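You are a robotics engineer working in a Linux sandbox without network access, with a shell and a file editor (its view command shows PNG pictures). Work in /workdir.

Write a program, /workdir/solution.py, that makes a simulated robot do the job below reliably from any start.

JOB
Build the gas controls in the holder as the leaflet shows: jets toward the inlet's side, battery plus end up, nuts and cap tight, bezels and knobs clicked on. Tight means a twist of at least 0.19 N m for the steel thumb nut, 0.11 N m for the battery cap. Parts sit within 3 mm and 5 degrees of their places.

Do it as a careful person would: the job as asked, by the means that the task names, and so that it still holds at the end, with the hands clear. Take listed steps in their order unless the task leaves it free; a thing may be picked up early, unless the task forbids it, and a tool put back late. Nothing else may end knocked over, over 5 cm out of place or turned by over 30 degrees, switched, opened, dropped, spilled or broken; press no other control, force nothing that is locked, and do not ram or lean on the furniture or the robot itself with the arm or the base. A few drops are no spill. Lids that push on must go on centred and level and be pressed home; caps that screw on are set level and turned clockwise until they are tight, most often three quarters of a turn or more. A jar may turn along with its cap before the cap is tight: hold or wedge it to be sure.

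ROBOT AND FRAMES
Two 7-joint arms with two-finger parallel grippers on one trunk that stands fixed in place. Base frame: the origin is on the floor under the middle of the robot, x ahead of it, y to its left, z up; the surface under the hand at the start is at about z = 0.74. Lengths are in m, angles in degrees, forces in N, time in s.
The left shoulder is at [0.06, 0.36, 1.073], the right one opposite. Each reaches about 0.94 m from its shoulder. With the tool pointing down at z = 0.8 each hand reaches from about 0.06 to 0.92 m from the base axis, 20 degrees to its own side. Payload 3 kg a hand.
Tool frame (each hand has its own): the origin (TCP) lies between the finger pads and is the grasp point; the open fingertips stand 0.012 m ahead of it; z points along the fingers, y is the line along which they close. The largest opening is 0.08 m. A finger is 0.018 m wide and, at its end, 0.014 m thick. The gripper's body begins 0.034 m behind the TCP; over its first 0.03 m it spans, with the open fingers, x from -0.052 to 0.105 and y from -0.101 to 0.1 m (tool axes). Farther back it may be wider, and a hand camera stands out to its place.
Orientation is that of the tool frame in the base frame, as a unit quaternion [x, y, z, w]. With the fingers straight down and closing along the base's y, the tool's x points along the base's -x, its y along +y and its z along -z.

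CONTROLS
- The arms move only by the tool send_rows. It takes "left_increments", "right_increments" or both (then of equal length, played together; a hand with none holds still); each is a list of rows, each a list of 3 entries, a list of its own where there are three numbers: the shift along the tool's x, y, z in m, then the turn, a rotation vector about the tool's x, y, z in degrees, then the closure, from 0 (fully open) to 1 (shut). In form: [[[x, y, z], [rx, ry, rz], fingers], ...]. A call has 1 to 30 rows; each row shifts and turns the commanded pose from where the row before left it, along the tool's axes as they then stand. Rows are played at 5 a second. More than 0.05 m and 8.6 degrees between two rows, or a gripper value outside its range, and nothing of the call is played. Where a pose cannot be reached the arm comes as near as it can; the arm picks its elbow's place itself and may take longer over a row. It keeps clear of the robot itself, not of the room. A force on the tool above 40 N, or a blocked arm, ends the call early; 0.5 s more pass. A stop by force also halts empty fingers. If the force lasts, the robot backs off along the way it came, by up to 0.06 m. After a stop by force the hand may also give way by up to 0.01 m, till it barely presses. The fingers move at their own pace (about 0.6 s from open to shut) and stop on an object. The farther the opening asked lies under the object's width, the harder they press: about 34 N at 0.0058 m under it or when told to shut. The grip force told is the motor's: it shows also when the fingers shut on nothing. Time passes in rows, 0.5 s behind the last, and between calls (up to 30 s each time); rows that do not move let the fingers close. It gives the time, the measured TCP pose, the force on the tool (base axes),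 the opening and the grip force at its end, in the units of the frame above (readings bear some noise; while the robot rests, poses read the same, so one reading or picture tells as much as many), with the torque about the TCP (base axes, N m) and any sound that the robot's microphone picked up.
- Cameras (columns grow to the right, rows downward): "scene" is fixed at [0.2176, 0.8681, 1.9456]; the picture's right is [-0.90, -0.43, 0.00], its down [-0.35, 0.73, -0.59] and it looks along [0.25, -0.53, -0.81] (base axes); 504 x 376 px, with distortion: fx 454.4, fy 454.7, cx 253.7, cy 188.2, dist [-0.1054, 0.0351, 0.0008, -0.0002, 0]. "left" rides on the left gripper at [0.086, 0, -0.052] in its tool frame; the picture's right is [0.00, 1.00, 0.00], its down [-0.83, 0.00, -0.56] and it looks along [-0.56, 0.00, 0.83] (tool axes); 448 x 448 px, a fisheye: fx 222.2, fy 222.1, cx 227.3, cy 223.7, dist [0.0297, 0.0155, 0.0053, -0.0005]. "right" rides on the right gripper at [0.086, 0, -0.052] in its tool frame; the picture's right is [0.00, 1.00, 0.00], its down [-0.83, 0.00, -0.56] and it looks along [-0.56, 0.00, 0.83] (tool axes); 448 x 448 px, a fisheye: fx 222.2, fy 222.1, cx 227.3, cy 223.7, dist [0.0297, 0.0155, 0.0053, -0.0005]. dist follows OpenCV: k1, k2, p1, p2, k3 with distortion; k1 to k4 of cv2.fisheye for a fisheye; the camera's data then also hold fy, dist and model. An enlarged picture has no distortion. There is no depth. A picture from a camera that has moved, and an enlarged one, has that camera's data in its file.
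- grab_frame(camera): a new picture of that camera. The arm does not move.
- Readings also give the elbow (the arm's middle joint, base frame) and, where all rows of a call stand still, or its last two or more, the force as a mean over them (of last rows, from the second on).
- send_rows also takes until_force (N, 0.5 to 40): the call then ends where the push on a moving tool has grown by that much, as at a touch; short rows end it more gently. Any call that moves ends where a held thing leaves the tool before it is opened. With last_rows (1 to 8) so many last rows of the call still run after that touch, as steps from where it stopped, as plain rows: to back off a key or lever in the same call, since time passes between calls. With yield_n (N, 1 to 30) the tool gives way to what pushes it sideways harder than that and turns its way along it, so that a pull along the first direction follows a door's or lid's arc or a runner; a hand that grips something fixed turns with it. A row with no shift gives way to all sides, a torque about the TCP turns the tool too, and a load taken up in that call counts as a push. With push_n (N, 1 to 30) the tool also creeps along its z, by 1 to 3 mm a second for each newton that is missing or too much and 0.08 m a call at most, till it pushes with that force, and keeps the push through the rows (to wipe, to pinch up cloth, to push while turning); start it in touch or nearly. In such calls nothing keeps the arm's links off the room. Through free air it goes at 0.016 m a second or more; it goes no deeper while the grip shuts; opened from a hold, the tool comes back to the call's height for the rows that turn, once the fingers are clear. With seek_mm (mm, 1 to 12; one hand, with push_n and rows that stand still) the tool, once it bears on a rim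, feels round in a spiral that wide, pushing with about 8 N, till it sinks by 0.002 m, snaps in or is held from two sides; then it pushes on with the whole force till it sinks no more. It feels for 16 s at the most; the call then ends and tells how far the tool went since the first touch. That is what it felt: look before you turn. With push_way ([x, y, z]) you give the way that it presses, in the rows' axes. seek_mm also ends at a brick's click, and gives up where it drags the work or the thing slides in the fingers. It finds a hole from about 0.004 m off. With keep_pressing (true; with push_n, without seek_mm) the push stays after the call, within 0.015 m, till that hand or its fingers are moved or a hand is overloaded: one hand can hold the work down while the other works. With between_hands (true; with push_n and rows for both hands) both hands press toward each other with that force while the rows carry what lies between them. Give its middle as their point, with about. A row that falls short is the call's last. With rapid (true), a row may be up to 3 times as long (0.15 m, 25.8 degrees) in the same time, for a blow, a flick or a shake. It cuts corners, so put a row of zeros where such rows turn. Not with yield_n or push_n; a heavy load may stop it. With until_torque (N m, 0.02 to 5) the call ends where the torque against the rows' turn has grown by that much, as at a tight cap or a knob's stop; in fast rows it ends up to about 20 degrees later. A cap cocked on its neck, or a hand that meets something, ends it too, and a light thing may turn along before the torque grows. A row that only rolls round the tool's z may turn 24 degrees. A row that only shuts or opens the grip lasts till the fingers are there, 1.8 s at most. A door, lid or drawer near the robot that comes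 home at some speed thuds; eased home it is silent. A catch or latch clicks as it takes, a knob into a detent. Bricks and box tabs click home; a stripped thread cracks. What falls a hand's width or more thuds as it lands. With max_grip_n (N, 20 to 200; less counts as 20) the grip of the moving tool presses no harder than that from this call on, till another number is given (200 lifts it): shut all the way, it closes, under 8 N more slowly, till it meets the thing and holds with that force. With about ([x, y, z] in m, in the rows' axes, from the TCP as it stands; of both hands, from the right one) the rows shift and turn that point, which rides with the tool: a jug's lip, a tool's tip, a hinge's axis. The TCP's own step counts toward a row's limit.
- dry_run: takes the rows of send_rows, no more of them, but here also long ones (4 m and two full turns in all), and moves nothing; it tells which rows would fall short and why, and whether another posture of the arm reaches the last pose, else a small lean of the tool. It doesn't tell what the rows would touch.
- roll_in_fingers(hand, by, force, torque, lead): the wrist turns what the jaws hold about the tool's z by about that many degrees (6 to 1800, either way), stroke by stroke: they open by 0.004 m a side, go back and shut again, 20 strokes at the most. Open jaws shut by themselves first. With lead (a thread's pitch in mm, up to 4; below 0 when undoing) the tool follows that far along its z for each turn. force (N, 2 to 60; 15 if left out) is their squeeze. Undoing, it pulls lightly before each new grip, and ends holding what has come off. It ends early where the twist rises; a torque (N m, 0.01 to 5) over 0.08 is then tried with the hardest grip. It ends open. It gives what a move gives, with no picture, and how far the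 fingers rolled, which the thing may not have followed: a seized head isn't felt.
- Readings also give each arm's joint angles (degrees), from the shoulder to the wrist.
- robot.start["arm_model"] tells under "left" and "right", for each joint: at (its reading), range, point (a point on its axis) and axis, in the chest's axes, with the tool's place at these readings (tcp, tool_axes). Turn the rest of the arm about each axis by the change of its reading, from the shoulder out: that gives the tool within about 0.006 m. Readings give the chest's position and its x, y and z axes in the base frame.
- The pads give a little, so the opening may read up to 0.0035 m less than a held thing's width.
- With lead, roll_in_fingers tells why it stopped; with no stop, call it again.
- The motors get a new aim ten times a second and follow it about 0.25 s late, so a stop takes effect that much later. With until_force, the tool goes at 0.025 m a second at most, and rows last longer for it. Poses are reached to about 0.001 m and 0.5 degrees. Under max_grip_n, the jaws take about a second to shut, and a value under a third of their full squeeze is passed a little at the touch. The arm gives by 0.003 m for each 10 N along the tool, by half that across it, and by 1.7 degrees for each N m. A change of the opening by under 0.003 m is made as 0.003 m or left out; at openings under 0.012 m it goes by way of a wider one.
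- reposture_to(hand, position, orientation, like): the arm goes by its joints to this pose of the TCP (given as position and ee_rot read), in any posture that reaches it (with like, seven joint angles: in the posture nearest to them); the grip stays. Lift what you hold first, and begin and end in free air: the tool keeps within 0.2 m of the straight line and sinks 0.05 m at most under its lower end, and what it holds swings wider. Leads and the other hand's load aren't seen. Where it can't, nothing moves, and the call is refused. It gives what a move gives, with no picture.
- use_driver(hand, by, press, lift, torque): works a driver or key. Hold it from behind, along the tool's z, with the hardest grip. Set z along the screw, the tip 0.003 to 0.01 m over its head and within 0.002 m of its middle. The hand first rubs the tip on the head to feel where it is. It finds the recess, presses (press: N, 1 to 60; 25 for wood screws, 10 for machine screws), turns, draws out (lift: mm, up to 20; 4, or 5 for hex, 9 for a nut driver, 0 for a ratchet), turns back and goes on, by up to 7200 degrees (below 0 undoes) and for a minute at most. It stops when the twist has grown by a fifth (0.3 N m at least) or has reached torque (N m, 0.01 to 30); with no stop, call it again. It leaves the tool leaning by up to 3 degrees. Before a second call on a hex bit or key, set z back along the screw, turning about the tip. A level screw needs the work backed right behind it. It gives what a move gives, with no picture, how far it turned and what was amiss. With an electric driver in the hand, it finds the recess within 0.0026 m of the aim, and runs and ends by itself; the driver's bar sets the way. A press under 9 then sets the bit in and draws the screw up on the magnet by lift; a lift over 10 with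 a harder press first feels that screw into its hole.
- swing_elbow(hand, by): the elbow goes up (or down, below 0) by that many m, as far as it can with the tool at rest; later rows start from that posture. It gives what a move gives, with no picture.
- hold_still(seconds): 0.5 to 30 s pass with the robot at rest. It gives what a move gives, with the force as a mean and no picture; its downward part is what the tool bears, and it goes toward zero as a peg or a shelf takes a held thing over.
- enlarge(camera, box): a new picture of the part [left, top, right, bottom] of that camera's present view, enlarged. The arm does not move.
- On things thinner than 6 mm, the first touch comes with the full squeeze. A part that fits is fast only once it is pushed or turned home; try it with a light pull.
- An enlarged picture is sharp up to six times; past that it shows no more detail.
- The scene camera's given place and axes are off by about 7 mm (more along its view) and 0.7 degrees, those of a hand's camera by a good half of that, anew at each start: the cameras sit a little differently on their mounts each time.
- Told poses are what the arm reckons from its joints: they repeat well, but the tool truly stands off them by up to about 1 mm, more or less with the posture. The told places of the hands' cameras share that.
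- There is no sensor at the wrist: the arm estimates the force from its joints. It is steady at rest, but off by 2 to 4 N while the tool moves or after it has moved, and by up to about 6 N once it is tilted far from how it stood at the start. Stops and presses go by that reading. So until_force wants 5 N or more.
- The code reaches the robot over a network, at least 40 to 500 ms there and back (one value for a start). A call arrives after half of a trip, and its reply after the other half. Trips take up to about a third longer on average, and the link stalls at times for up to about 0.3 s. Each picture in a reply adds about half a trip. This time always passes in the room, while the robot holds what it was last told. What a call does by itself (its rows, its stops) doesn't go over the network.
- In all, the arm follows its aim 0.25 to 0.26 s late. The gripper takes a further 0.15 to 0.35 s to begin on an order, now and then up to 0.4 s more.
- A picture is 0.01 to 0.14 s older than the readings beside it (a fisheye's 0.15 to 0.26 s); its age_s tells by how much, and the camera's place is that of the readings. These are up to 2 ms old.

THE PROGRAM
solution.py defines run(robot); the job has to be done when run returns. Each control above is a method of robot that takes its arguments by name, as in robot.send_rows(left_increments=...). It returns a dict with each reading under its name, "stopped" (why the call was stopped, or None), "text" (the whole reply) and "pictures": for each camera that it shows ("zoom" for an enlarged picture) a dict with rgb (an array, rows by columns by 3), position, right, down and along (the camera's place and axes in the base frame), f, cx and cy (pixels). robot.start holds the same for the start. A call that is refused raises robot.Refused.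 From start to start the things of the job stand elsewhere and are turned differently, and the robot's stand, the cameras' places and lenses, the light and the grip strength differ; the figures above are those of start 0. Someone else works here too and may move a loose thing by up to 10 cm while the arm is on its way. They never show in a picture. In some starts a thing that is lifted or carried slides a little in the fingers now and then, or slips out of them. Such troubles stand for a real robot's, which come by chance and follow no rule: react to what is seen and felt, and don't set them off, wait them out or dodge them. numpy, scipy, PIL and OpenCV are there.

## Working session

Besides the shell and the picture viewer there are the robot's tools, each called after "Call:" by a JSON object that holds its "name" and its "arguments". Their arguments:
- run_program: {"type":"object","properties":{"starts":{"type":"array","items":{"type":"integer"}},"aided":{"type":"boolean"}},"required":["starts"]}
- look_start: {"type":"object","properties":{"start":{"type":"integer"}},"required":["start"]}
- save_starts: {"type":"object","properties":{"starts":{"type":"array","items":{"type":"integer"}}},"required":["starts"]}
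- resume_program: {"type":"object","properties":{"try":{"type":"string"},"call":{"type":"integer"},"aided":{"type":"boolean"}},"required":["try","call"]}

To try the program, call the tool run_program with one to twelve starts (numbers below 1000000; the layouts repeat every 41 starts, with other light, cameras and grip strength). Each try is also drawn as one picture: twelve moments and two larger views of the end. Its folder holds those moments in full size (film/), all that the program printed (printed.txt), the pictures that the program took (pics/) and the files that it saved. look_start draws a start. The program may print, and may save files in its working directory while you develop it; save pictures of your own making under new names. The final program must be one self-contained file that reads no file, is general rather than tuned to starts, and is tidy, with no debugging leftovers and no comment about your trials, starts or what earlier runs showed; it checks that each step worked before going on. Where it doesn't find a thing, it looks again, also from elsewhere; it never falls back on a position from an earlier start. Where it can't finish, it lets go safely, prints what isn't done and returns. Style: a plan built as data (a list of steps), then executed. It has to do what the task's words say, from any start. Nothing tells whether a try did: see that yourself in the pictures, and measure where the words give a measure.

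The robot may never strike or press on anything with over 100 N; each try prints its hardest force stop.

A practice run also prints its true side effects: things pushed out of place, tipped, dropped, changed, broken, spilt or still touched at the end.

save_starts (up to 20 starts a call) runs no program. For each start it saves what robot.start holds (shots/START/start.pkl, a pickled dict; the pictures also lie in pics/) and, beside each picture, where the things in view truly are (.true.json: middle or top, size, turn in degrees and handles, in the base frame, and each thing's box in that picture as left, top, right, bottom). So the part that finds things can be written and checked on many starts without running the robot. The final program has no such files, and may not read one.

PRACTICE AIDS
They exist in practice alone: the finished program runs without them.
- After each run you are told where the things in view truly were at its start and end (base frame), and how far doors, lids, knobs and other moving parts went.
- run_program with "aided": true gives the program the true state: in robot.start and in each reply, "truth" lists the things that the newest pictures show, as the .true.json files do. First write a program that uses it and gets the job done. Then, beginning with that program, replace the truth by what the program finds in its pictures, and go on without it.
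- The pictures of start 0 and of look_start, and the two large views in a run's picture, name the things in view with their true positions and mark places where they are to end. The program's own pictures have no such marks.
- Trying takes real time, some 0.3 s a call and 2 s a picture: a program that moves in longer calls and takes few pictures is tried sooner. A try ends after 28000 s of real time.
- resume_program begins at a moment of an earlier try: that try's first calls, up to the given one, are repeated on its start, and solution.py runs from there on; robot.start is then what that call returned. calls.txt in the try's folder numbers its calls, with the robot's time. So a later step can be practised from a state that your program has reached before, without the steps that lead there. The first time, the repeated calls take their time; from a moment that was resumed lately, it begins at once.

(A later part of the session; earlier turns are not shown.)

```bash
cd /workdir && cat src/20_models.py src/50_planning.py
```

```text
# ---------------------------------------------------------------- the parts, each standing as it is built in
# x runs along the holder away from the inlet's end, y points to the inlet's side.

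STUDS = (-160, 160)
PORTS = (-105, -25, 55)
TUBE = 114
SEAT = 166


def holder_shape():
    shape = Shape("wood", 1.5, 6).box((-205, 205), (-35, 35), (0, 12), False)
    shape.line((205, 35, 12), (205, -35, 12), (-205, -35, 12), (-205, 35, 12), (205, 35, 12))
    shape.box((-162, -115), (23, 33), (11, 12), False).paint("blue")
    for end in (-1, 1):
        shape.box((end * 148.2, end * 184), (-18, 18), (12, 27.4))
        wall = [(172.6, 27.4), (184, 27.4), (184, 42.5), (175.6, 42.5), (172.6, 38)]
        shape.prism([(end * x, z) for x, z in wall], 1, -18, 18)
        for side in (-1, 1):
            wall = [(10.4, 27.4), (18, 27.4), (18, 42.5), (13.4, 42.5), (10.4, 38)]
            shape.prism([(side * y, z) for y, z in wall], 0, end * 148.2, end * 172.6)
            shape.ring(3.5, 13.4, shift(end * 195, side * 24))
    return shape.done()


def board_shape(length, width, pegs=()):
    x, y = length / 2, width / 2
    shape = Shape("wood", 3, 12).box((-x, x), (-y, y), (0, 14), False)
    shape.line((x, y, 14), (x, -y, 14), (-x, -y, 14), (-x, y, 14), (x, y, 14))
    for peg in pegs:
        shape.lathe([(2.5, 14), (2.5, 28)], shift(*peg), rings=())
    return shape.done()


def leaflet_shape():
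    shape = Shape("white", 3, 20).prism([(0, 0), (135, 265), (270, 0)], 0, -210, 210, False)
    return shape.line((-210, 45, 88), (-210, 0, 0), (210, 0, 0), (210, 45, 88)).done()


def manifold_shape():
    shape = Shape("dark", 1.5, 4).box((-172, 172), (-10, 10), (0, 20)).paint("steel")
    for x in STUDS:
        shape.lathe([(3, 20), (3, 55.5), (2.9, 67), (2, 68)], shift(x), rings=(0, 1, 3))
    for x in PORTS:
        shape.ring(4.4, 20, shift(x))
    inlet = shift(-136, 0, 10) @ turn("x", -90)
    shape.paint("brass").lathe([(7.6, 10), (7.6, 18)], inlet)
    return shape.lathe([(5.7, 18), (5.7, 32.5), (4.2, 34)], inlet, rings=(0, 2)).done()


def strip_shape():
    shape = Shape("steel", 1.5, 5).box((-178, 178), (-29, 29), (18.6, 20.6), False)
    shape.line((178, 29, 20.6), (178, -29, 20.6), (-178, -29, 20.6), (-178, 29, 20.6), (178, 29, 20.6))
    for y in (-29, 29):
        shape.box((-178, 178), (y, y * 27 / 29), (0, 18.6), False)
        shape.line((178, y, 20.6), (178, y, 0), (-178, y, 0), (-178, y, 20.6))
    for x, radius in [(x, 3.8) for x in STUDS] + [(x, 13) for x in PORTS]:
        shape.ring(radius, 20.6, shift(x))
    return shape.paint("black").lathe([(11, 20.6), (11, 44.6)], shift(TUBE)).ring(7.5, 44.6, shift(TUBE)).done()


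def valve_shape():
    shape = Shape("brass").box((-11.7, 11.7), (-14.3, 14.3), (0.4, 19.6))
    for side in (-1, 1):
        cheek = [(10.45, 0), (14.6, 0), (14.6, -14), (12.4, -14), (10.45, -11.4)]
        shape.prism([(side * y, z) for y, z in cheek], 0, -12, 12)
    jet = shift(0, 0, 9) @ turn("x", -90)
    shape.lathe([(3.85, 14.6), (3.85, 30.7)], jet).lathe([(4.5, 30.7), (4.5, 36.5), (2.8, 38.5)], jet, rings=(0, 2))
    shape.lathe([(2.9, -10), (3.9, -9), (3.9, 0)], rings=(0, 2))
    round_side = [(4 * np.cos(a), 4 * np.sin(a)) for a in np.radians(np.linspace(-128.7, 128.7, 13))]
    shape.prism(round_side, 2, 27.7, 62.5, False).flanks([(4, 28), (4, 62)], arc=128)
    shape.ring(3, 63, arc=(-120, 120)).line((-1.5, -2.6, 63), (-1.5, 2.6, 63))
    shape.line((-2.5, -3.1, 28), (-2.5, -3.1, 62), (-2.5, 3.1, 62), (-2.5, 3.1, 28))
    return shape.paint("steel").lathe([(9.4, 20), (9.4, 27.7)]).done()


def spacer_shape():
    return Shape("white").lathe([(7, 0), (7.45, 0.45), (7.45, 35.55), (7, 36)], rings=(0, 1, 2, 3)).ring(4.5, 36).ring(4.5, 0).done()


def nut_shape():
    shape = Shape("steel").lathe([(11.2, 4), (12.1, 4.6), (12.1, 14.15), (11.6, 15)], rings=(1, 2, 3))
    return shape.lathe([(7.6, 0), (7.6, 4)]).ring(3.3, 15).ring(3.8, 0).done()


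def battery_shape():
    shape = Shape("teal").lathe([(6.6, 0), (7.1, 1.5), (7.1, 37)], rings=(1, 2))
    shape.paint("copper").lathe([(7.1, 37), (7.1, 47.5)], rings=())
    shape.paint("steel").lathe([(7.1, 47.5), (7.1, 48.3)], rings=(1,))
    return shape.lathe([(2.6, 48.3), (2.6, 50.2)], rings=(1,)).done()


def cap_shape():
    shape = Shape("black").lathe([(14.8, 0.2), (14.8, 22.15), (13.3, 23.65)], rings=(0, 1)).ring(11.5, 0.2)
    return shape.paint("red").lathe([(9, 23.65), (9, 24.65), (7.5, 26)], rings=(0, 1)).done()


def bezel_shape():
    shape = Shape("black").lathe([(23.95, 5.1), (24.2, 8.5), (21.4, 14)])
    return shape.lathe([(12.7, 0), (12.7, 5.1)], rings=(0,)).ring(8.9, 14).ring(8.9, 0).done()


def with_pointer(shape):
    """The knob's rib and the white line on its top."""
    shape.box((-18.8, -17), (-1.1, 1.1), (7, 23.6), False)
    shape.line((-18.8, 1.1, 7), (-18.8, 1.1, 23.6), (-18.8, -1.1, 23.6), (-18.8, -1.1, 7))
    return shape.box((-14.7, -3), (-1.45, 1.45), (26.8, 27.5))


def knob_shape():
    shape = Shape("steel").lathe([(19, 0), (20.1, 1.6), (20.1, 4.3), (18.3, 6)], rings=(1, 2)).ring(5.2, 0)
    with_pointer(shape.lathe([(18.3, 6), (17.5, 22.9), (15.9, 25.5)], rings=(1,)))
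    return shape.paint("black").lathe([(15.9, 25.6), (15, 26.6)]).done()


POINTER = with_pointer(Shape("steel")).done()


@dataclass(frozen=True)
class Grip:
    """The jaws close on the point (x, z in mm), across the part's y axis turned by one of the turns (None: by any).

    An endwise grip closes along the part's axis. It only serves to move a part that lies on its side.
    """
    x: float
    z: float
    width: float
    turns: tuple = None
    cost: float = 0.0
    endwise: bool = False


@dataclass(frozen=True, eq=False)
class Kind:
    """A keyed kind has to be turned the right way. One that is let go up to askew degrees off upright comes to stand."""
    name: str
    shape: Shape
    count: int = 1
    grips: tuple = ()
    keyed: bool = True
    askew: float = 0.0


ACROSS, ALONG = (0, 180), (90, 270)
HOLDER = Kind("holder", holder_shape())
PEG_BOARD = Kind("board with pegs", board_shape(200, 190, [(x, 57) for x in (-75, -25, 25, 75)]))
PLAIN_BOARD = Kind("plain board", board_shape(230, 210))
LEAFLET = Kind("leaflet", leaflet_shape())
MANIFOLD = Kind("manifold", manifold_shape(), 1, tuple(Grip(x, 11, 20, ACROSS, abs(x) / 20) for x in range(-60, 61, 15)))
BY_A_STUD = Kind("manifold", MANIFOLD.shape, 1, tuple(Grip(x, z, 6, ALONG) for x in STUDS for z in (42, 54)))
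STRIP = Kind("strip", strip_shape(), 1, (Grip(0, 11, 58, ACROSS), Grip(TUBE, 34, 22, ALONG, 3),
                                         Grip(TUBE, 34, 22, (75, 105, 255, 285), 4)))
VALVE = Kind("valve", valve_shape(), 3, (Grip(0.75, 42, 6.5, ALONG), Grip(0, 42, 8, ACROSS, 1),
                                         Grip(0.75, 52, 6.5, ALONG, 2), Grip(0, 52, 8, ACROSS, 3),
                                         Grip(0, -5, 29.2, ACROSS, 9), Grip(0, 10, 23.4, ALONG, 9)), askew=12)
SPACER = Kind("spacer", spacer_shape(), 2, (Grip(0, 25, 15), Grip(0, 31, 15, cost=1), Grip(0, 18, 15, cost=2), Grip(0, 6, 15, cost=3),
                                            Grip(0, 18, 36, cost=3, endwise=True)), keyed=False, askew=11)
NUT = Kind("nut", nut_shape(), 2, (Grip(0, 9.5, 24.5), Grip(0, 7.5, 15, cost=3, endwise=True)), keyed=False, askew=24)
BATTERY = Kind("battery", battery_shape(), 1, (Grip(0, 42, 14.2), Grip(0, 25, 14.2, cost=4),
                                               Grip(0, 25.2, 50.4, cost=4, endwise=True)), keyed=False, askew=7)
CAP = Kind("cap", cap_shape(), 1, (Grip(0, 12, 30),), keyed=False, askew=24)
BEZEL = Kind("bezel", bezel_shape(), 3, (Grip(0, 8.5, 48.6),), keyed=False, askew=30)
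KNOB = Kind("knob", knob_shape(), 3, (Grip(0, 15, 36.6), Grip(0, 6, 40.2, cost=4),
                                      Grip(0, 13.3, 26.6, cost=3, endwise=True)), askew=27)
SMALL_PARTS = (VALVE, SPACER, NUT, BATTERY, CAP, BEZEL, KNOB)


@dataclass(eq=False)
class Thing:
    """A thing on the bench. One that isn't seen has been let go, and its pose is only what is expected."""
    kind: Kind
    at: np.ndarray
    loose: bool = True
    seen: bool = True

    @property
    def shape(self):
        return self.kind.shape

    @property
    def middle(self):
        return apply(self.at, self.shape.middle)

    @property
    def corners(self):
        return apply(self.at, self.shape.corners)

    @property
    def skin(self):
        return apply(self.at, self.shape.skin)

    @property
    def tilt(self):
        return angle_between(self.at[:3, 2], UP)


# ---------------------------------------------------------------- the gripper, in the tool's frame

FINGER = Shape("black", grain=3).box((-9, 9), (0, 14.5), (-9, 12), False).prism(
    [(8, -9), (16, -9), (27, -26), (27, -37), (8, -37)], 0, -10.5, 10.5, False).done()
PALM = Shape("white", grain=7).prism(
    [(-22, -32), (22, -32), (27, -42), (34, -100), (-34, -100), (-27, -42)], 1, -105, 105, False).done()
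WRIST = Shape("black", grain=6).box((-54, -26), (-17, 17), (-87, -41), False).box((66, 109), (-17, 17), (-87, -42), False)
WRIST.lathe([(48, -100), (85, -125), (85, -150)], rings=()).done()


def gripper(at, opening):
    """The pieces of a gripper that its camera sees, as (shape, pose) pairs."""
    return [(PALM, at)] + [(FINGER, at @ turn("z", side) @ shift(0, opening / 2)) for side in (0, 180)]


# ---------------------------------------------------------------- planning grasps and ways

BACK_OFF = 0.045
MOST_LEAN = 56
LEAST_ROOM = 1.2 * MM
PULL = 0.045


def clearance(points, things, most=0.02):
    """About how far the points keep from the table and the things."""
    least = min(most, points[:, 2].min() - TABLE)
    low, high = points.min(0), points.max(0)
    for thing in things:
        shape, middle = thing.shape, thing.middle
        if np.linalg.norm(middle - np.clip(middle, low, high)) < shape.radius + most:
            local = apply(inverse(thing.at), points)
            near = ((local > shape.low - most) & (local < shape.high + most)).all(1)
            if near.any():
                least = min(least, shape.depth(local[near]).min())
    return least


def hand_points(tool, opening):
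    return np.vstack([apply(at, shape.skin) for shape, at in [*gripper(tool, opening), (WRIST, tool)]])


def over_table(tools, opening):
    """How high the hand's lowest corner is over the table, at one pose or many."""
    corners = np.vstack([PALM.corners, WRIST.corners, *((FINGER.corners + (0, opening / 2, 0)) * (1, s, 1) for s in (1, -1))])
    return (tools[..., 2, :3] @ corners.T).min(-1) + tools[..., 2, 3] - TABLE


@dataclass(eq=False)
class Hold:
    """A way to hold a thing: the tool's pose in the thing's frame, and how far it slants off the thing's axis."""
    thing: Thing
    tool: np.ndarray
    width: float
    slant: float = 0.0
    cost: float = 0.0
    opening: float = OPEN

    def __post_init__(self):
        self.as_taken = self.tool

    def carried(self, tool):
        """The thing as it is when the tool is at this pose."""
        return Thing(self.thing.kind, tool @ inverse(self.tool))

    def fits(self, gap):
        """Whether shut jaws that stand this far apart have the thing between them."""
        return -4.5 * MM < gap - self.width < 1.5 * MM


def holds(thing, slants, endwise=False):
    """All ways to hold a thing from above with one of these slants, and if asked endwise too."""
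    level = heading(thing.at[2, :2]) if thing.tilt > 5 else 0.0
    found = []
    for grip in [grip for grip in thing.kind.grips if endwise or not grip.endwise]:
        angles = np.array(list(product(grip.turns or level + np.arange(0, 360, 15), (90, -90) if grip.endwise else slants)))
        tools = np.tile(shift(grip.x * MM, 0, grip.z * MM), (len(angles), 1, 1))
        tools[:, :3, :3] = Rotation.from_euler("ZY", angles, degrees=True).as_matrix()
        tools = tools @ DOWN @ turn("z", 90 * grip.endwise)
        _, rolls, rises = (thing.at @ tools)[:, 2, :3].T
        leans, rooms = np.degrees(np.arccos(np.clip(-rises, -1, 1))), over_table(thing.at @ tools, grip.width * MM + 0.007)
        for i in np.flatnonzero((leans < MOST_LEAN) & (np.abs(rolls) < 0.45)):
            slant, cost = angles[i, 1], grip.cost + leans[i] / 25 + abs(rolls[i]) * 6
            out = unit(thing.at[2, :3] - tools[i, :3, 1] * rolls[i]) if slant else UP
            found += [Hold(thing, pose(out * higher * MM) @ tools[i], grip.width * MM, slant, cost + extra)
                      for higher, extra in ((0, 0), (3, 0.3), (5.5, 0.8), (8, 2), (10, 4))
                      if rooms[i] + higher * MM * (thing.at[2, :3] @ out) > LEAST_ROOM]
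    return found


def crowding(room):
    """The cost of working with little room."""
    return np.inf if room < LEAST_ROOM else max(0.0, 3.5 - room / MM) ** 2 / 2 + max(0.0, 8 - room / MM) / 8


def way_is_clear(tool, opening, things, rises=()):
    """Whether the hand can back off from a pose along its own axis, and go up from it by the rises."""
    poses = [tool @ shift(0, 0, -back) for back in (0.015, 0.03, BACK_OFF)] + [shift(0, 0, rise) @ tool for rise in rises]
    return clearance(np.vstack([hand_points(t, opening) for t in poses]), things, 2 * MM) > MM


def hand_cost(arm, tool, opening, things):
    """The cost of having the hand at a pose, by its room there, by how freely the arm moves, and by mishaps."""
    cost = crowding(clearance(hand_points(tool, opening), things, 8 * MM))
    if cost == np.inf:
        return cost
    q, reached = arm.kinematics.solve([tool, tool @ shift(0, 0, -BACK_OFF), shift(0, 0, 0.045) @ tool, shift(0, 0, 0.11) @ tool])
    mishaps = sum(distance(tool, other) < 0.015 and angle_apart(tool, other) < 12 for other in arm.mishaps)
    if (mishaps > 3 or not reached[:3].all() or arm.kinematics.wrist_room(q[:2], things) < 6 * MM
            or not way_is_clear(tool, opening, things, (0.02, 0.04))):
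        return np.inf
    strain = max(0.0, np.degrees(abs(q[0, 4])) - 60) + 2 * max(0.0, 25 - np.degrees(np.abs(arm.kinematics.limits[6] - q[0, 6]).min()))
    return cost + 3 * mishaps ** 2 + 3 * (not reached[3]) + strain / 20


def pick_cost(arm, hold, things):
    """The cost of taking a thing this way; sets the opening to come with."""
    own = hand_points(hold.tool, hold.width)
    own = own[(np.linalg.norm(own - hold.thing.shape.middle, axis=1) < hold.thing.shape.radius)]
    if hold.thing.shape.depth(own).min(initial=0) < -0.3 * MM:
        return np.inf
    tool, costs = hold.thing.at @ hold.tool, {}
    for spare, extra in ((0.014, 0.0), (0.007, 1.0)):
        opening = min(hold.width + spare, OPEN)
        costs[opening] = extra + hand_cost(arm, tool, opening, things)
        if costs[opening] <= 1.0:
            break
    hold.opening = min(costs, key=costs.get)
    return costs[hold.opening] if way_is_clear(tool, hold.opening, [hold.thing]) else np.inf


@dataclass
class Transfer:
    """An arm takes a thing with a hold, and brings the tool to a pose."""
< truncated lines 331-363 >
...lder))) / 180


def plan_fitting(arm, thing, step, target, things):
    """A transfer that takes a thing straight to its place, or None."""
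    transfers = []
    for hold in reachable_holds(arm, thing, step.slants):
        tools = [target @ hold.tool] if thing.kind.keyed else [
            target @ turn("z", spin - heading(hold.tool[:3, 1]) + 90) @ hold.tool for spin in step.spins]
        cost = hold.cost + facing_cost(arm, thing.at @ hold.tool)
        transfers += [Transfer(arm, hold, tool, cost + facing_cost(arm, tool)) for tool in tools]
    reached = arm.reaches([transfer.tool for transfer in transfers]) if transfers else []
    return cheapest([transfer for transfer, ok in zip(transfers, reached) if ok], things,
                    lambda t: hand_cost(arm, shift(0, 0, step.let_go * MM) @ t.tool, t.hold.width + 0.01, things))


def plan_taking(arms, thing, slant, things):
    """A transfer that just takes a thing with this slant, or None."""
    transfers = [Transfer(arm, hold, thing.at @ hold.tool, hold.cost + facing_cost(arm, thing.at @ hold.tool))
                 for arm in arms for hold in reachable_holds(arm, thing, (slant,))]
    return cheapest(transfers, things, lambda _: 0.0)


def rolling(bar, degrees):
    """The motion that lifts a manifold a little and rolls it about its length toward upright."""
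    return shift(0, 0, 6 * MM) @ about(apply(bar.at, 0.01 * UP), turn(bar.at[:3, 0], -np.sign(bar.at[2, 1]) * degrees))


def plan_rolling(arms, bar, things):
    """A transfer that takes a fallen manifold by a stud and rolls it so far that it comes to stand, or None."""
    transfers = []
    for arm in arms:
        for hold, short in product(reachable_holds(arm, Thing(BY_A_STUD, bar.at), np.arange(-150, 151, 5.0)), (0, 14, 28)):
            hold.thing, tool = bar, rolling(bar, bar.tilt - short) @ bar.at @ hold.tool
            lean = angle_between(tool[:3, 2], -UP)
            if lean < MOST_LEAN and over_table(tool, 0.02) > 0.008:
                transfers.append(Transfer(arm, hold, tool, hold.cost + facing_cost(arm, tool) + lean / 25 + short / 10))
    return cheapest(transfers, things, lambda t: hand_cost(t.arm, t.tool, 0.02, things) + hand_cost(
        t.arm, rolling(bar, bar.tilt / 2) @ bar.at @ t.hold.tool, 0.006, things))


def meeting(arm, roll):
    """The pose in which a hand faces the other one, rolled by some degrees."""
    return pose((0.56, 0, 1.0)) @ turn("x", -90 * np.sign(arm.kinematics.shoulder[1])) @ turn("z", roll) @ DOWN


def plan_dragging(arms, thing, spots, ways, things):
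    """An arm, a pose of its shut fingertips just over one of the spots on a thing, and one of the ways to drag it, or None."""
    options = []
    for arm, (rank, spot), yaw, lean in product(arms, enumerate(spots), range(0, 360, 15), (0, -10, 10, -20, 20, -30, 30)):
        tool = pose(spot + 6 * MM * UP) @ turn("z", yaw) @ turn("y", lean) @ DOWN @ shift(np.sign(lean) * 9 * MM, 0, -0.012)
        options.append((rank + abs(lean) / 25 + facing_cost(arm, tool), arm, tool))
    for arm in arms:
        own = sorted((option for option in options if option[1] is arm), key=lambda option: option[0])
        for tool in [tool for (_, _, tool), reached in zip(own, arm.reaches([tool for _, _, tool in own])) if reached]:
            low = shift(0, 0, -5 * MM) @ tool
            if hand_cost(arm, tool, 0.0, [*things, thing]) < 5 and hand_cost(arm, low, 0.0, things) < 5:
                for way in ways:
                    if all(hand_cost(arm, pose(way * share) @ low, 0.0, things) < 5 for share in (0.5, 1)):
                        return arm, tool, way
    return None


def spot_cost(spot, stretch, things):
    """The room round a spot on the table, and its cost, by that room and by how far an arm has to stretch to it."""
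    room = min(other.shape.depth(apply(inverse(other.at), spot + np.outer((0.01, 0.03), UP))).min() for other in things)
    return room, max(0.0, 0.11 - room) * 40 + max(0.0, stretch - 0.62) * 15


def ways_out(arm, thing, things):
    """The best few ways in which a part on the table can slide to where it has more room, or is nearer to the arm."""
    def cost(way):
        spot = thing.middle * (1, 1, 0) + TABLE * UP + way
        return spot_cost(spot, np.linalg.norm((spot - arm.kinematics.shoulder)[:2]), things)[1] + max(0.0, 0.36 - spot[0]) * 50

    skin = thing.skin + 2 * MM * UP
    least = min(clearance(skin, things), 1.5 * MM) - MM
    ways = [apply(turn("z", yaw), (PULL, 0, 0)) for yaw in range(0, 360, 15)]
    ways = [way for way in ways if clearance(np.vstack([skin + way * share for share in np.linspace(0, 1, 7)]), things) > least]
    return sorted((way for way in ways if cost(way) < cost(0.0) - 0.3), key=cost)[:4]


def free_spots(arms, thing, holder, things):
    """Places on the table to put a thing down, each with its cost: roomy ones that both hands reach come first."""
    spots = []
    for x, y in product(np.arange(-0.4, 0.41, 0.03), np.arange(-0.21, 0.2, 0.03)):
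        spot = apply(holder, (x, y, 0))
        farthest = max(np.linalg.norm((spot - arm.kinematics.shoulder)[:2]) for arm in arms)
        if spot[0] > 0.33 and farthest < 0.76:
            room, cost = spot_cost(spot, farthest, things)
            if room > min(thing.shape.radius, 0.04) + 0.012:
                spots.append((cost, spot))
    chosen = []
    for cost, spot in sorted(spots, key=lambda s: s[0]):
        if all(np.linalg.norm(spot - other) > 0.05 for _, other in chosen):
            chosen.append((cost, spot))
    return chosen[:10]


def settings(arm, thing, tilt):
    """Transfers that leave a thing on the table with this tilt (None: as it is), so far on the base's axis."""
    slants = np.arange(-180, 180, 10.0 if thing.tilt < 10 or tilt is None else 5.0)
    if tilt is not None:
        slants = slants[np.abs(np.abs(slants) - tilt) < MOST_LEAN + thing.kind.askew]
    transfers = []
    for hold in reachable_holds(arm, thing, slants, tilt is None):
        if tilt is None:
            tools = [(0.0, thing.at @ hold.tool)]
        else:
            square = hold.slant - np.sign(hold.slant) * tilt
            tools = [(4 * share, turn("y", square - np.sign(square) * share * thing.kind.askew) @ DOWN)
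                     for share in (0, 0.33, 0.67, 1) if share == 0 or abs(square) > 25]
        cost, corners = hold.cost + facing_cost(arm, thing.at @ hold.tool), apply(inverse(hold.tool), thing.shape.corners)
        for extra, tool in tools:
            lean = angle_between(tool[:3, 2], -UP)
            tool[:3, 3] = *-tool[:2, :3] @ corners.mean(0), TABLE - (corners @ tool[2, :3]).min()
            room = over_table(tool, hold.width + 0.01)
            if lean < MOST_LEAN and room > LEAST_ROOM:
                transfers.append(Transfer(arm, hold, tool, cost + lean / 25 + extra))
                if room > 4 * MM:
                    break
    return transfers


def plan_setting_down(arms, thing, tilt, holder, things, useful, around=None):
    """A transfer that leaves a thing with this tilt (None: as it is) at a free spot where it is useful, or None.

    around lists the things that are in the way where it is taken, if these are not all.
    """
    spots, verdicts = free_spots(arms, thing, holder, things), {}

    def is_useful(body):
        way = body.at[:3, 2] if abs(body.tilt - 90) < 45 else body.at[:3, 0] * thing.kind.keyed
        key = (*body.middle[:2].round(2), round(heading(way) / 30))
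        if key not in verdicts:
            verdicts[key] = useful(body)
        return verdicts[key]

    def place(transfer):
        arm, hold = transfer.arm, transfer.hold
        options = [(cost, pose(spot * (1, 1, 0)) @ turn("z", spin) @ transfer.tool)
                   for cost, spot in spots for spin in range(0, 360, 30)]
        reached = arm.reaches([tool for _, tool in options])
        options = [(cost + facing_cost(arm, tool), tool) for (cost, tool), ok in zip(options, reached) if ok]
        for cost, tool in sorted(options, key=lambda option: option[0])[:40]:
            body = hold.carried(tool)
            if clearance(body.skin + 0.01 * UP, things) > 8 * MM:
                cost += hand_cost(arm, tool, hold.width + 0.01, things)
                if cost < np.inf and is_useful(settled(body)):
                    transfer.tool = tool
                    return cost
        return np.inf

    return cheapest([t for arm in arms if spots for t in settings(arm, thing, tilt)], around or things, place)


def can_set(arms, thing, tilt, things, most=3.0):
    """Whether a thing can be taken, at no more than this cost, in a way that allows to leave it with this tilt."""
    return any(pick_cost(arm, transfer.hold, things) < most
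               for arm in arms for transfer in sorted(settings(arm, thing, tilt), key=lambda t: t.cost)[:400])


def settled(thing):
    """A thing that was let go a little askew, as it comes to rest on the table."""
    axis = thing.at[:3, 2]
    rest = UP * np.sign(axis[2]) if abs(axis[2]) > 0.7 else unit(axis * (1, 1, 0))
    pivot = thing.corners[thing.corners[:, 2].argmin()]
    at = about(pivot, swing(axis, rest)) @ thing.at
    return Thing(thing.kind, shift(0, 0, TABLE - apply(at, thing.shape.corners)[:, 2].min()) @ at)


def crowders(transfer, things):
    """The loose things that leave the hand too little room at either end of a transfer."""
    hold = transfer.hold
    points = np.vstack([hand_points(tool @ shift(0, 0, -back), hold.opening)
                        for tool in (hold.thing.at @ hold.tool, transfer.tool) for back in (0, 0.02, BACK_OFF)])
    points = points[points[:, 2] > TABLE + 5 * MM]
    return [thing for thing in things if thing.loose and clearance(points, [thing]) < 4 * MM]


def lies_under(thing, part):
    """Whether a thing is on or right beside the patch that a part is to cover."""
    local = apply(inverse(part.at), thing.skin)[:, :2]
    return ((local > part.shape.low[:2] - 0.012) & (local < part.shape.high[:2] + 0.012)).all(1).any()


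def room_along(arm, poses, things):
    """The least room that the hand and its load have at these poses."""
    opening, least = max(arm.gap, arm.opening), 0.02
    for tool in poses:
        points = hand_points(tool, opening)
        if arm.held:
            points = np.vstack([points, apply(arm.held.carried(tool).at, arm.held.thing.shape.skin)])
        least = min(least, clearance(points, things))
    return least


def headroom(arm, tool):
    """How high the hand and its load are over the table."""
    load = arm.held.carried(tool).corners[:, 2].min() - TABLE if arm.held else np.inf
    return min(over_table(tool, OPEN), load)


def eased(arm, tool, share):
    """A pose moved by a share of the way to where the arm is neither stretched nor folded."""
    out = (tool[:3, 3] - arm.kinematics.shoulder) * (1, 1, 0)
    by = unit(out) * np.clip(np.linalg.norm(out), 0.45, 0.62) - out
    by[0] = max(by[0], 0.45 - tool[0, 3])
    return pose(share * by) @ tool


def routes(arm, start, goal):
    """Ways to a goal, as lists of poses to pass: the straight one if it is short, then ever higher and wider ones."""
    if distance(start, goal) < 0.16 and angle_apart(start, goal) < 17:
        yield [goal]
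    for height in (0.1, 0.14, 0.17, 0.22, 0.28):
        a, b = (shift(0, 0, max(0.0, height - headroom(arm, t))) @ t for t in (start, goal))
        yield [a, b, goal]
        for share in (0.3, 1.0):
            easy_a, easy_b = eased(arm, a, share), eased(arm, b, share)
            yield [easy_a, easy_b, goal]
            yield [a, pose(easy_b[:3, 3], a[:3, :3]), easy_b, goal]
            yield [a, easy_a, pose(easy_a[:3, 3], b[:3, :3]), b, goal]
            yield [a, easy_a, easy_b, b, goal]
        yield [a, upright(eased(arm, a, 1.0)), upright(eased(arm, b, 1.0)), b, goal]


def plan_route(arm, goal, things):
    """The first of the routes that is in reach and has room: little at its ends, if need be, and more between them."""
    ends = [(end, room_along(arm, [end], things) - 2 * MM) for end in (arm.aim, goal)]
    lead = 2 if arm.reaches([arm.aim])[0] else 10
    asides = [shift(x, y, 0.015) @ arm.aim for x, y in ((-0.03, 0), (0.03, 0), (0, 0.03), (0, -0.03))]
    for route in chain(routes(arm, arm.aim, goal), ([aside, *rest] for aside in asides for rest in routes(arm, aside, goal))):
        poses = arm.path(route, 0.02, 5)
        q, reached = arm.kinematics.solve(poses)
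        if reached[min(lead, len(poses) - 1):].all() and arm.kinematics.wrist_room(q, things) > 2 * MM:
            wanted = [min(0.012, *(room + max(0.0, distance(tool, end) - 0.05) / 5 for end, room in ends)) for tool in poses]
            if all(room_along(arm, [tool], things) > least for tool, least in zip(poses, wanted)):
                return route
    raise Blocked(f"no clear way for the {arm.hand} hand")


def sight(point, offset, yaw, lean):
    """The tool's pose that puts its camera at an offset from a point."""
    attitude = turn("z", yaw) @ turn("y", lean) @ DOWN
    return pose(point + offset - apply(attitude, CAMERA[:3, 3])) @ attitude


def vantages(arm, point, height, things, first=(-0.05, 0.0)):
    """Poses from which the camera sees a point well: one near the offset first, then each well apart from the others."""
    options = []
    for x, y, yaw, lean in product(np.arange(-1.2, 0.4, 0.2), np.arange(-0.8, 0.9, 0.2), (-45, 0, 45), (-25, 0, 20)):
        offset = np.array([x, y, 1.0]) * height
        tool = sight(point, offset, yaw, lean)
        aside = angle_between((tool @ CAMERA)[:3, 2], -offset)
        if aside < 24:
            options.append((tool, offset[:2], aside / 600 + abs(yaw) / 2000 + abs(lean) / 2000))
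    options = [option for option, reached in zip(options, arm.reaches([tool for tool, _, _ in options])) if reached]
    used = []

    def cost(option):
        _, offset, extra = option
        if not used:
            return extra + np.linalg.norm(offset - first)
        return extra + 0.4 * np.linalg.norm(offset) - min(np.linalg.norm(offset - used, axis=1).min(), 0.6 * height)

    while True:
        best = next((option for option in sorted(options, key=cost) if room_along(arm, option[:1], things) > 0.015), None)
        if not best:
            raise Blocked(f"the {arm.hand} hand finds no place to look from")
        used.append(best[1])
        yield best[0]


def viewpoints(arm, tool, point, things):
    """Two poses from which to see a point that the tool is to work at: one well apart, one just short of the tool's."""
    near = tool @ shift(0, 0, -BACK_OFF)
    for offset in ((-0.08, 0, -0.11), (-0.04, 0.07, -0.1), (-0.04, -0.07, -0.1), (0, 0.08, -0.08), (0, -0.08, -0.08),
                   (-0.04, 0, -0.13), (0.03, 0.09, -0.12), (0.03, -0.09, -0.12), (0, 0, -0.13), (0, 0, -0.09)):
        far = tool @ shift(*offset)
        if arm.reaches([far])[0] and room_along(arm, [far], things) > 0.012:
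            return far, near
    return next(vantages(arm, point, 0.2, things)), near
```

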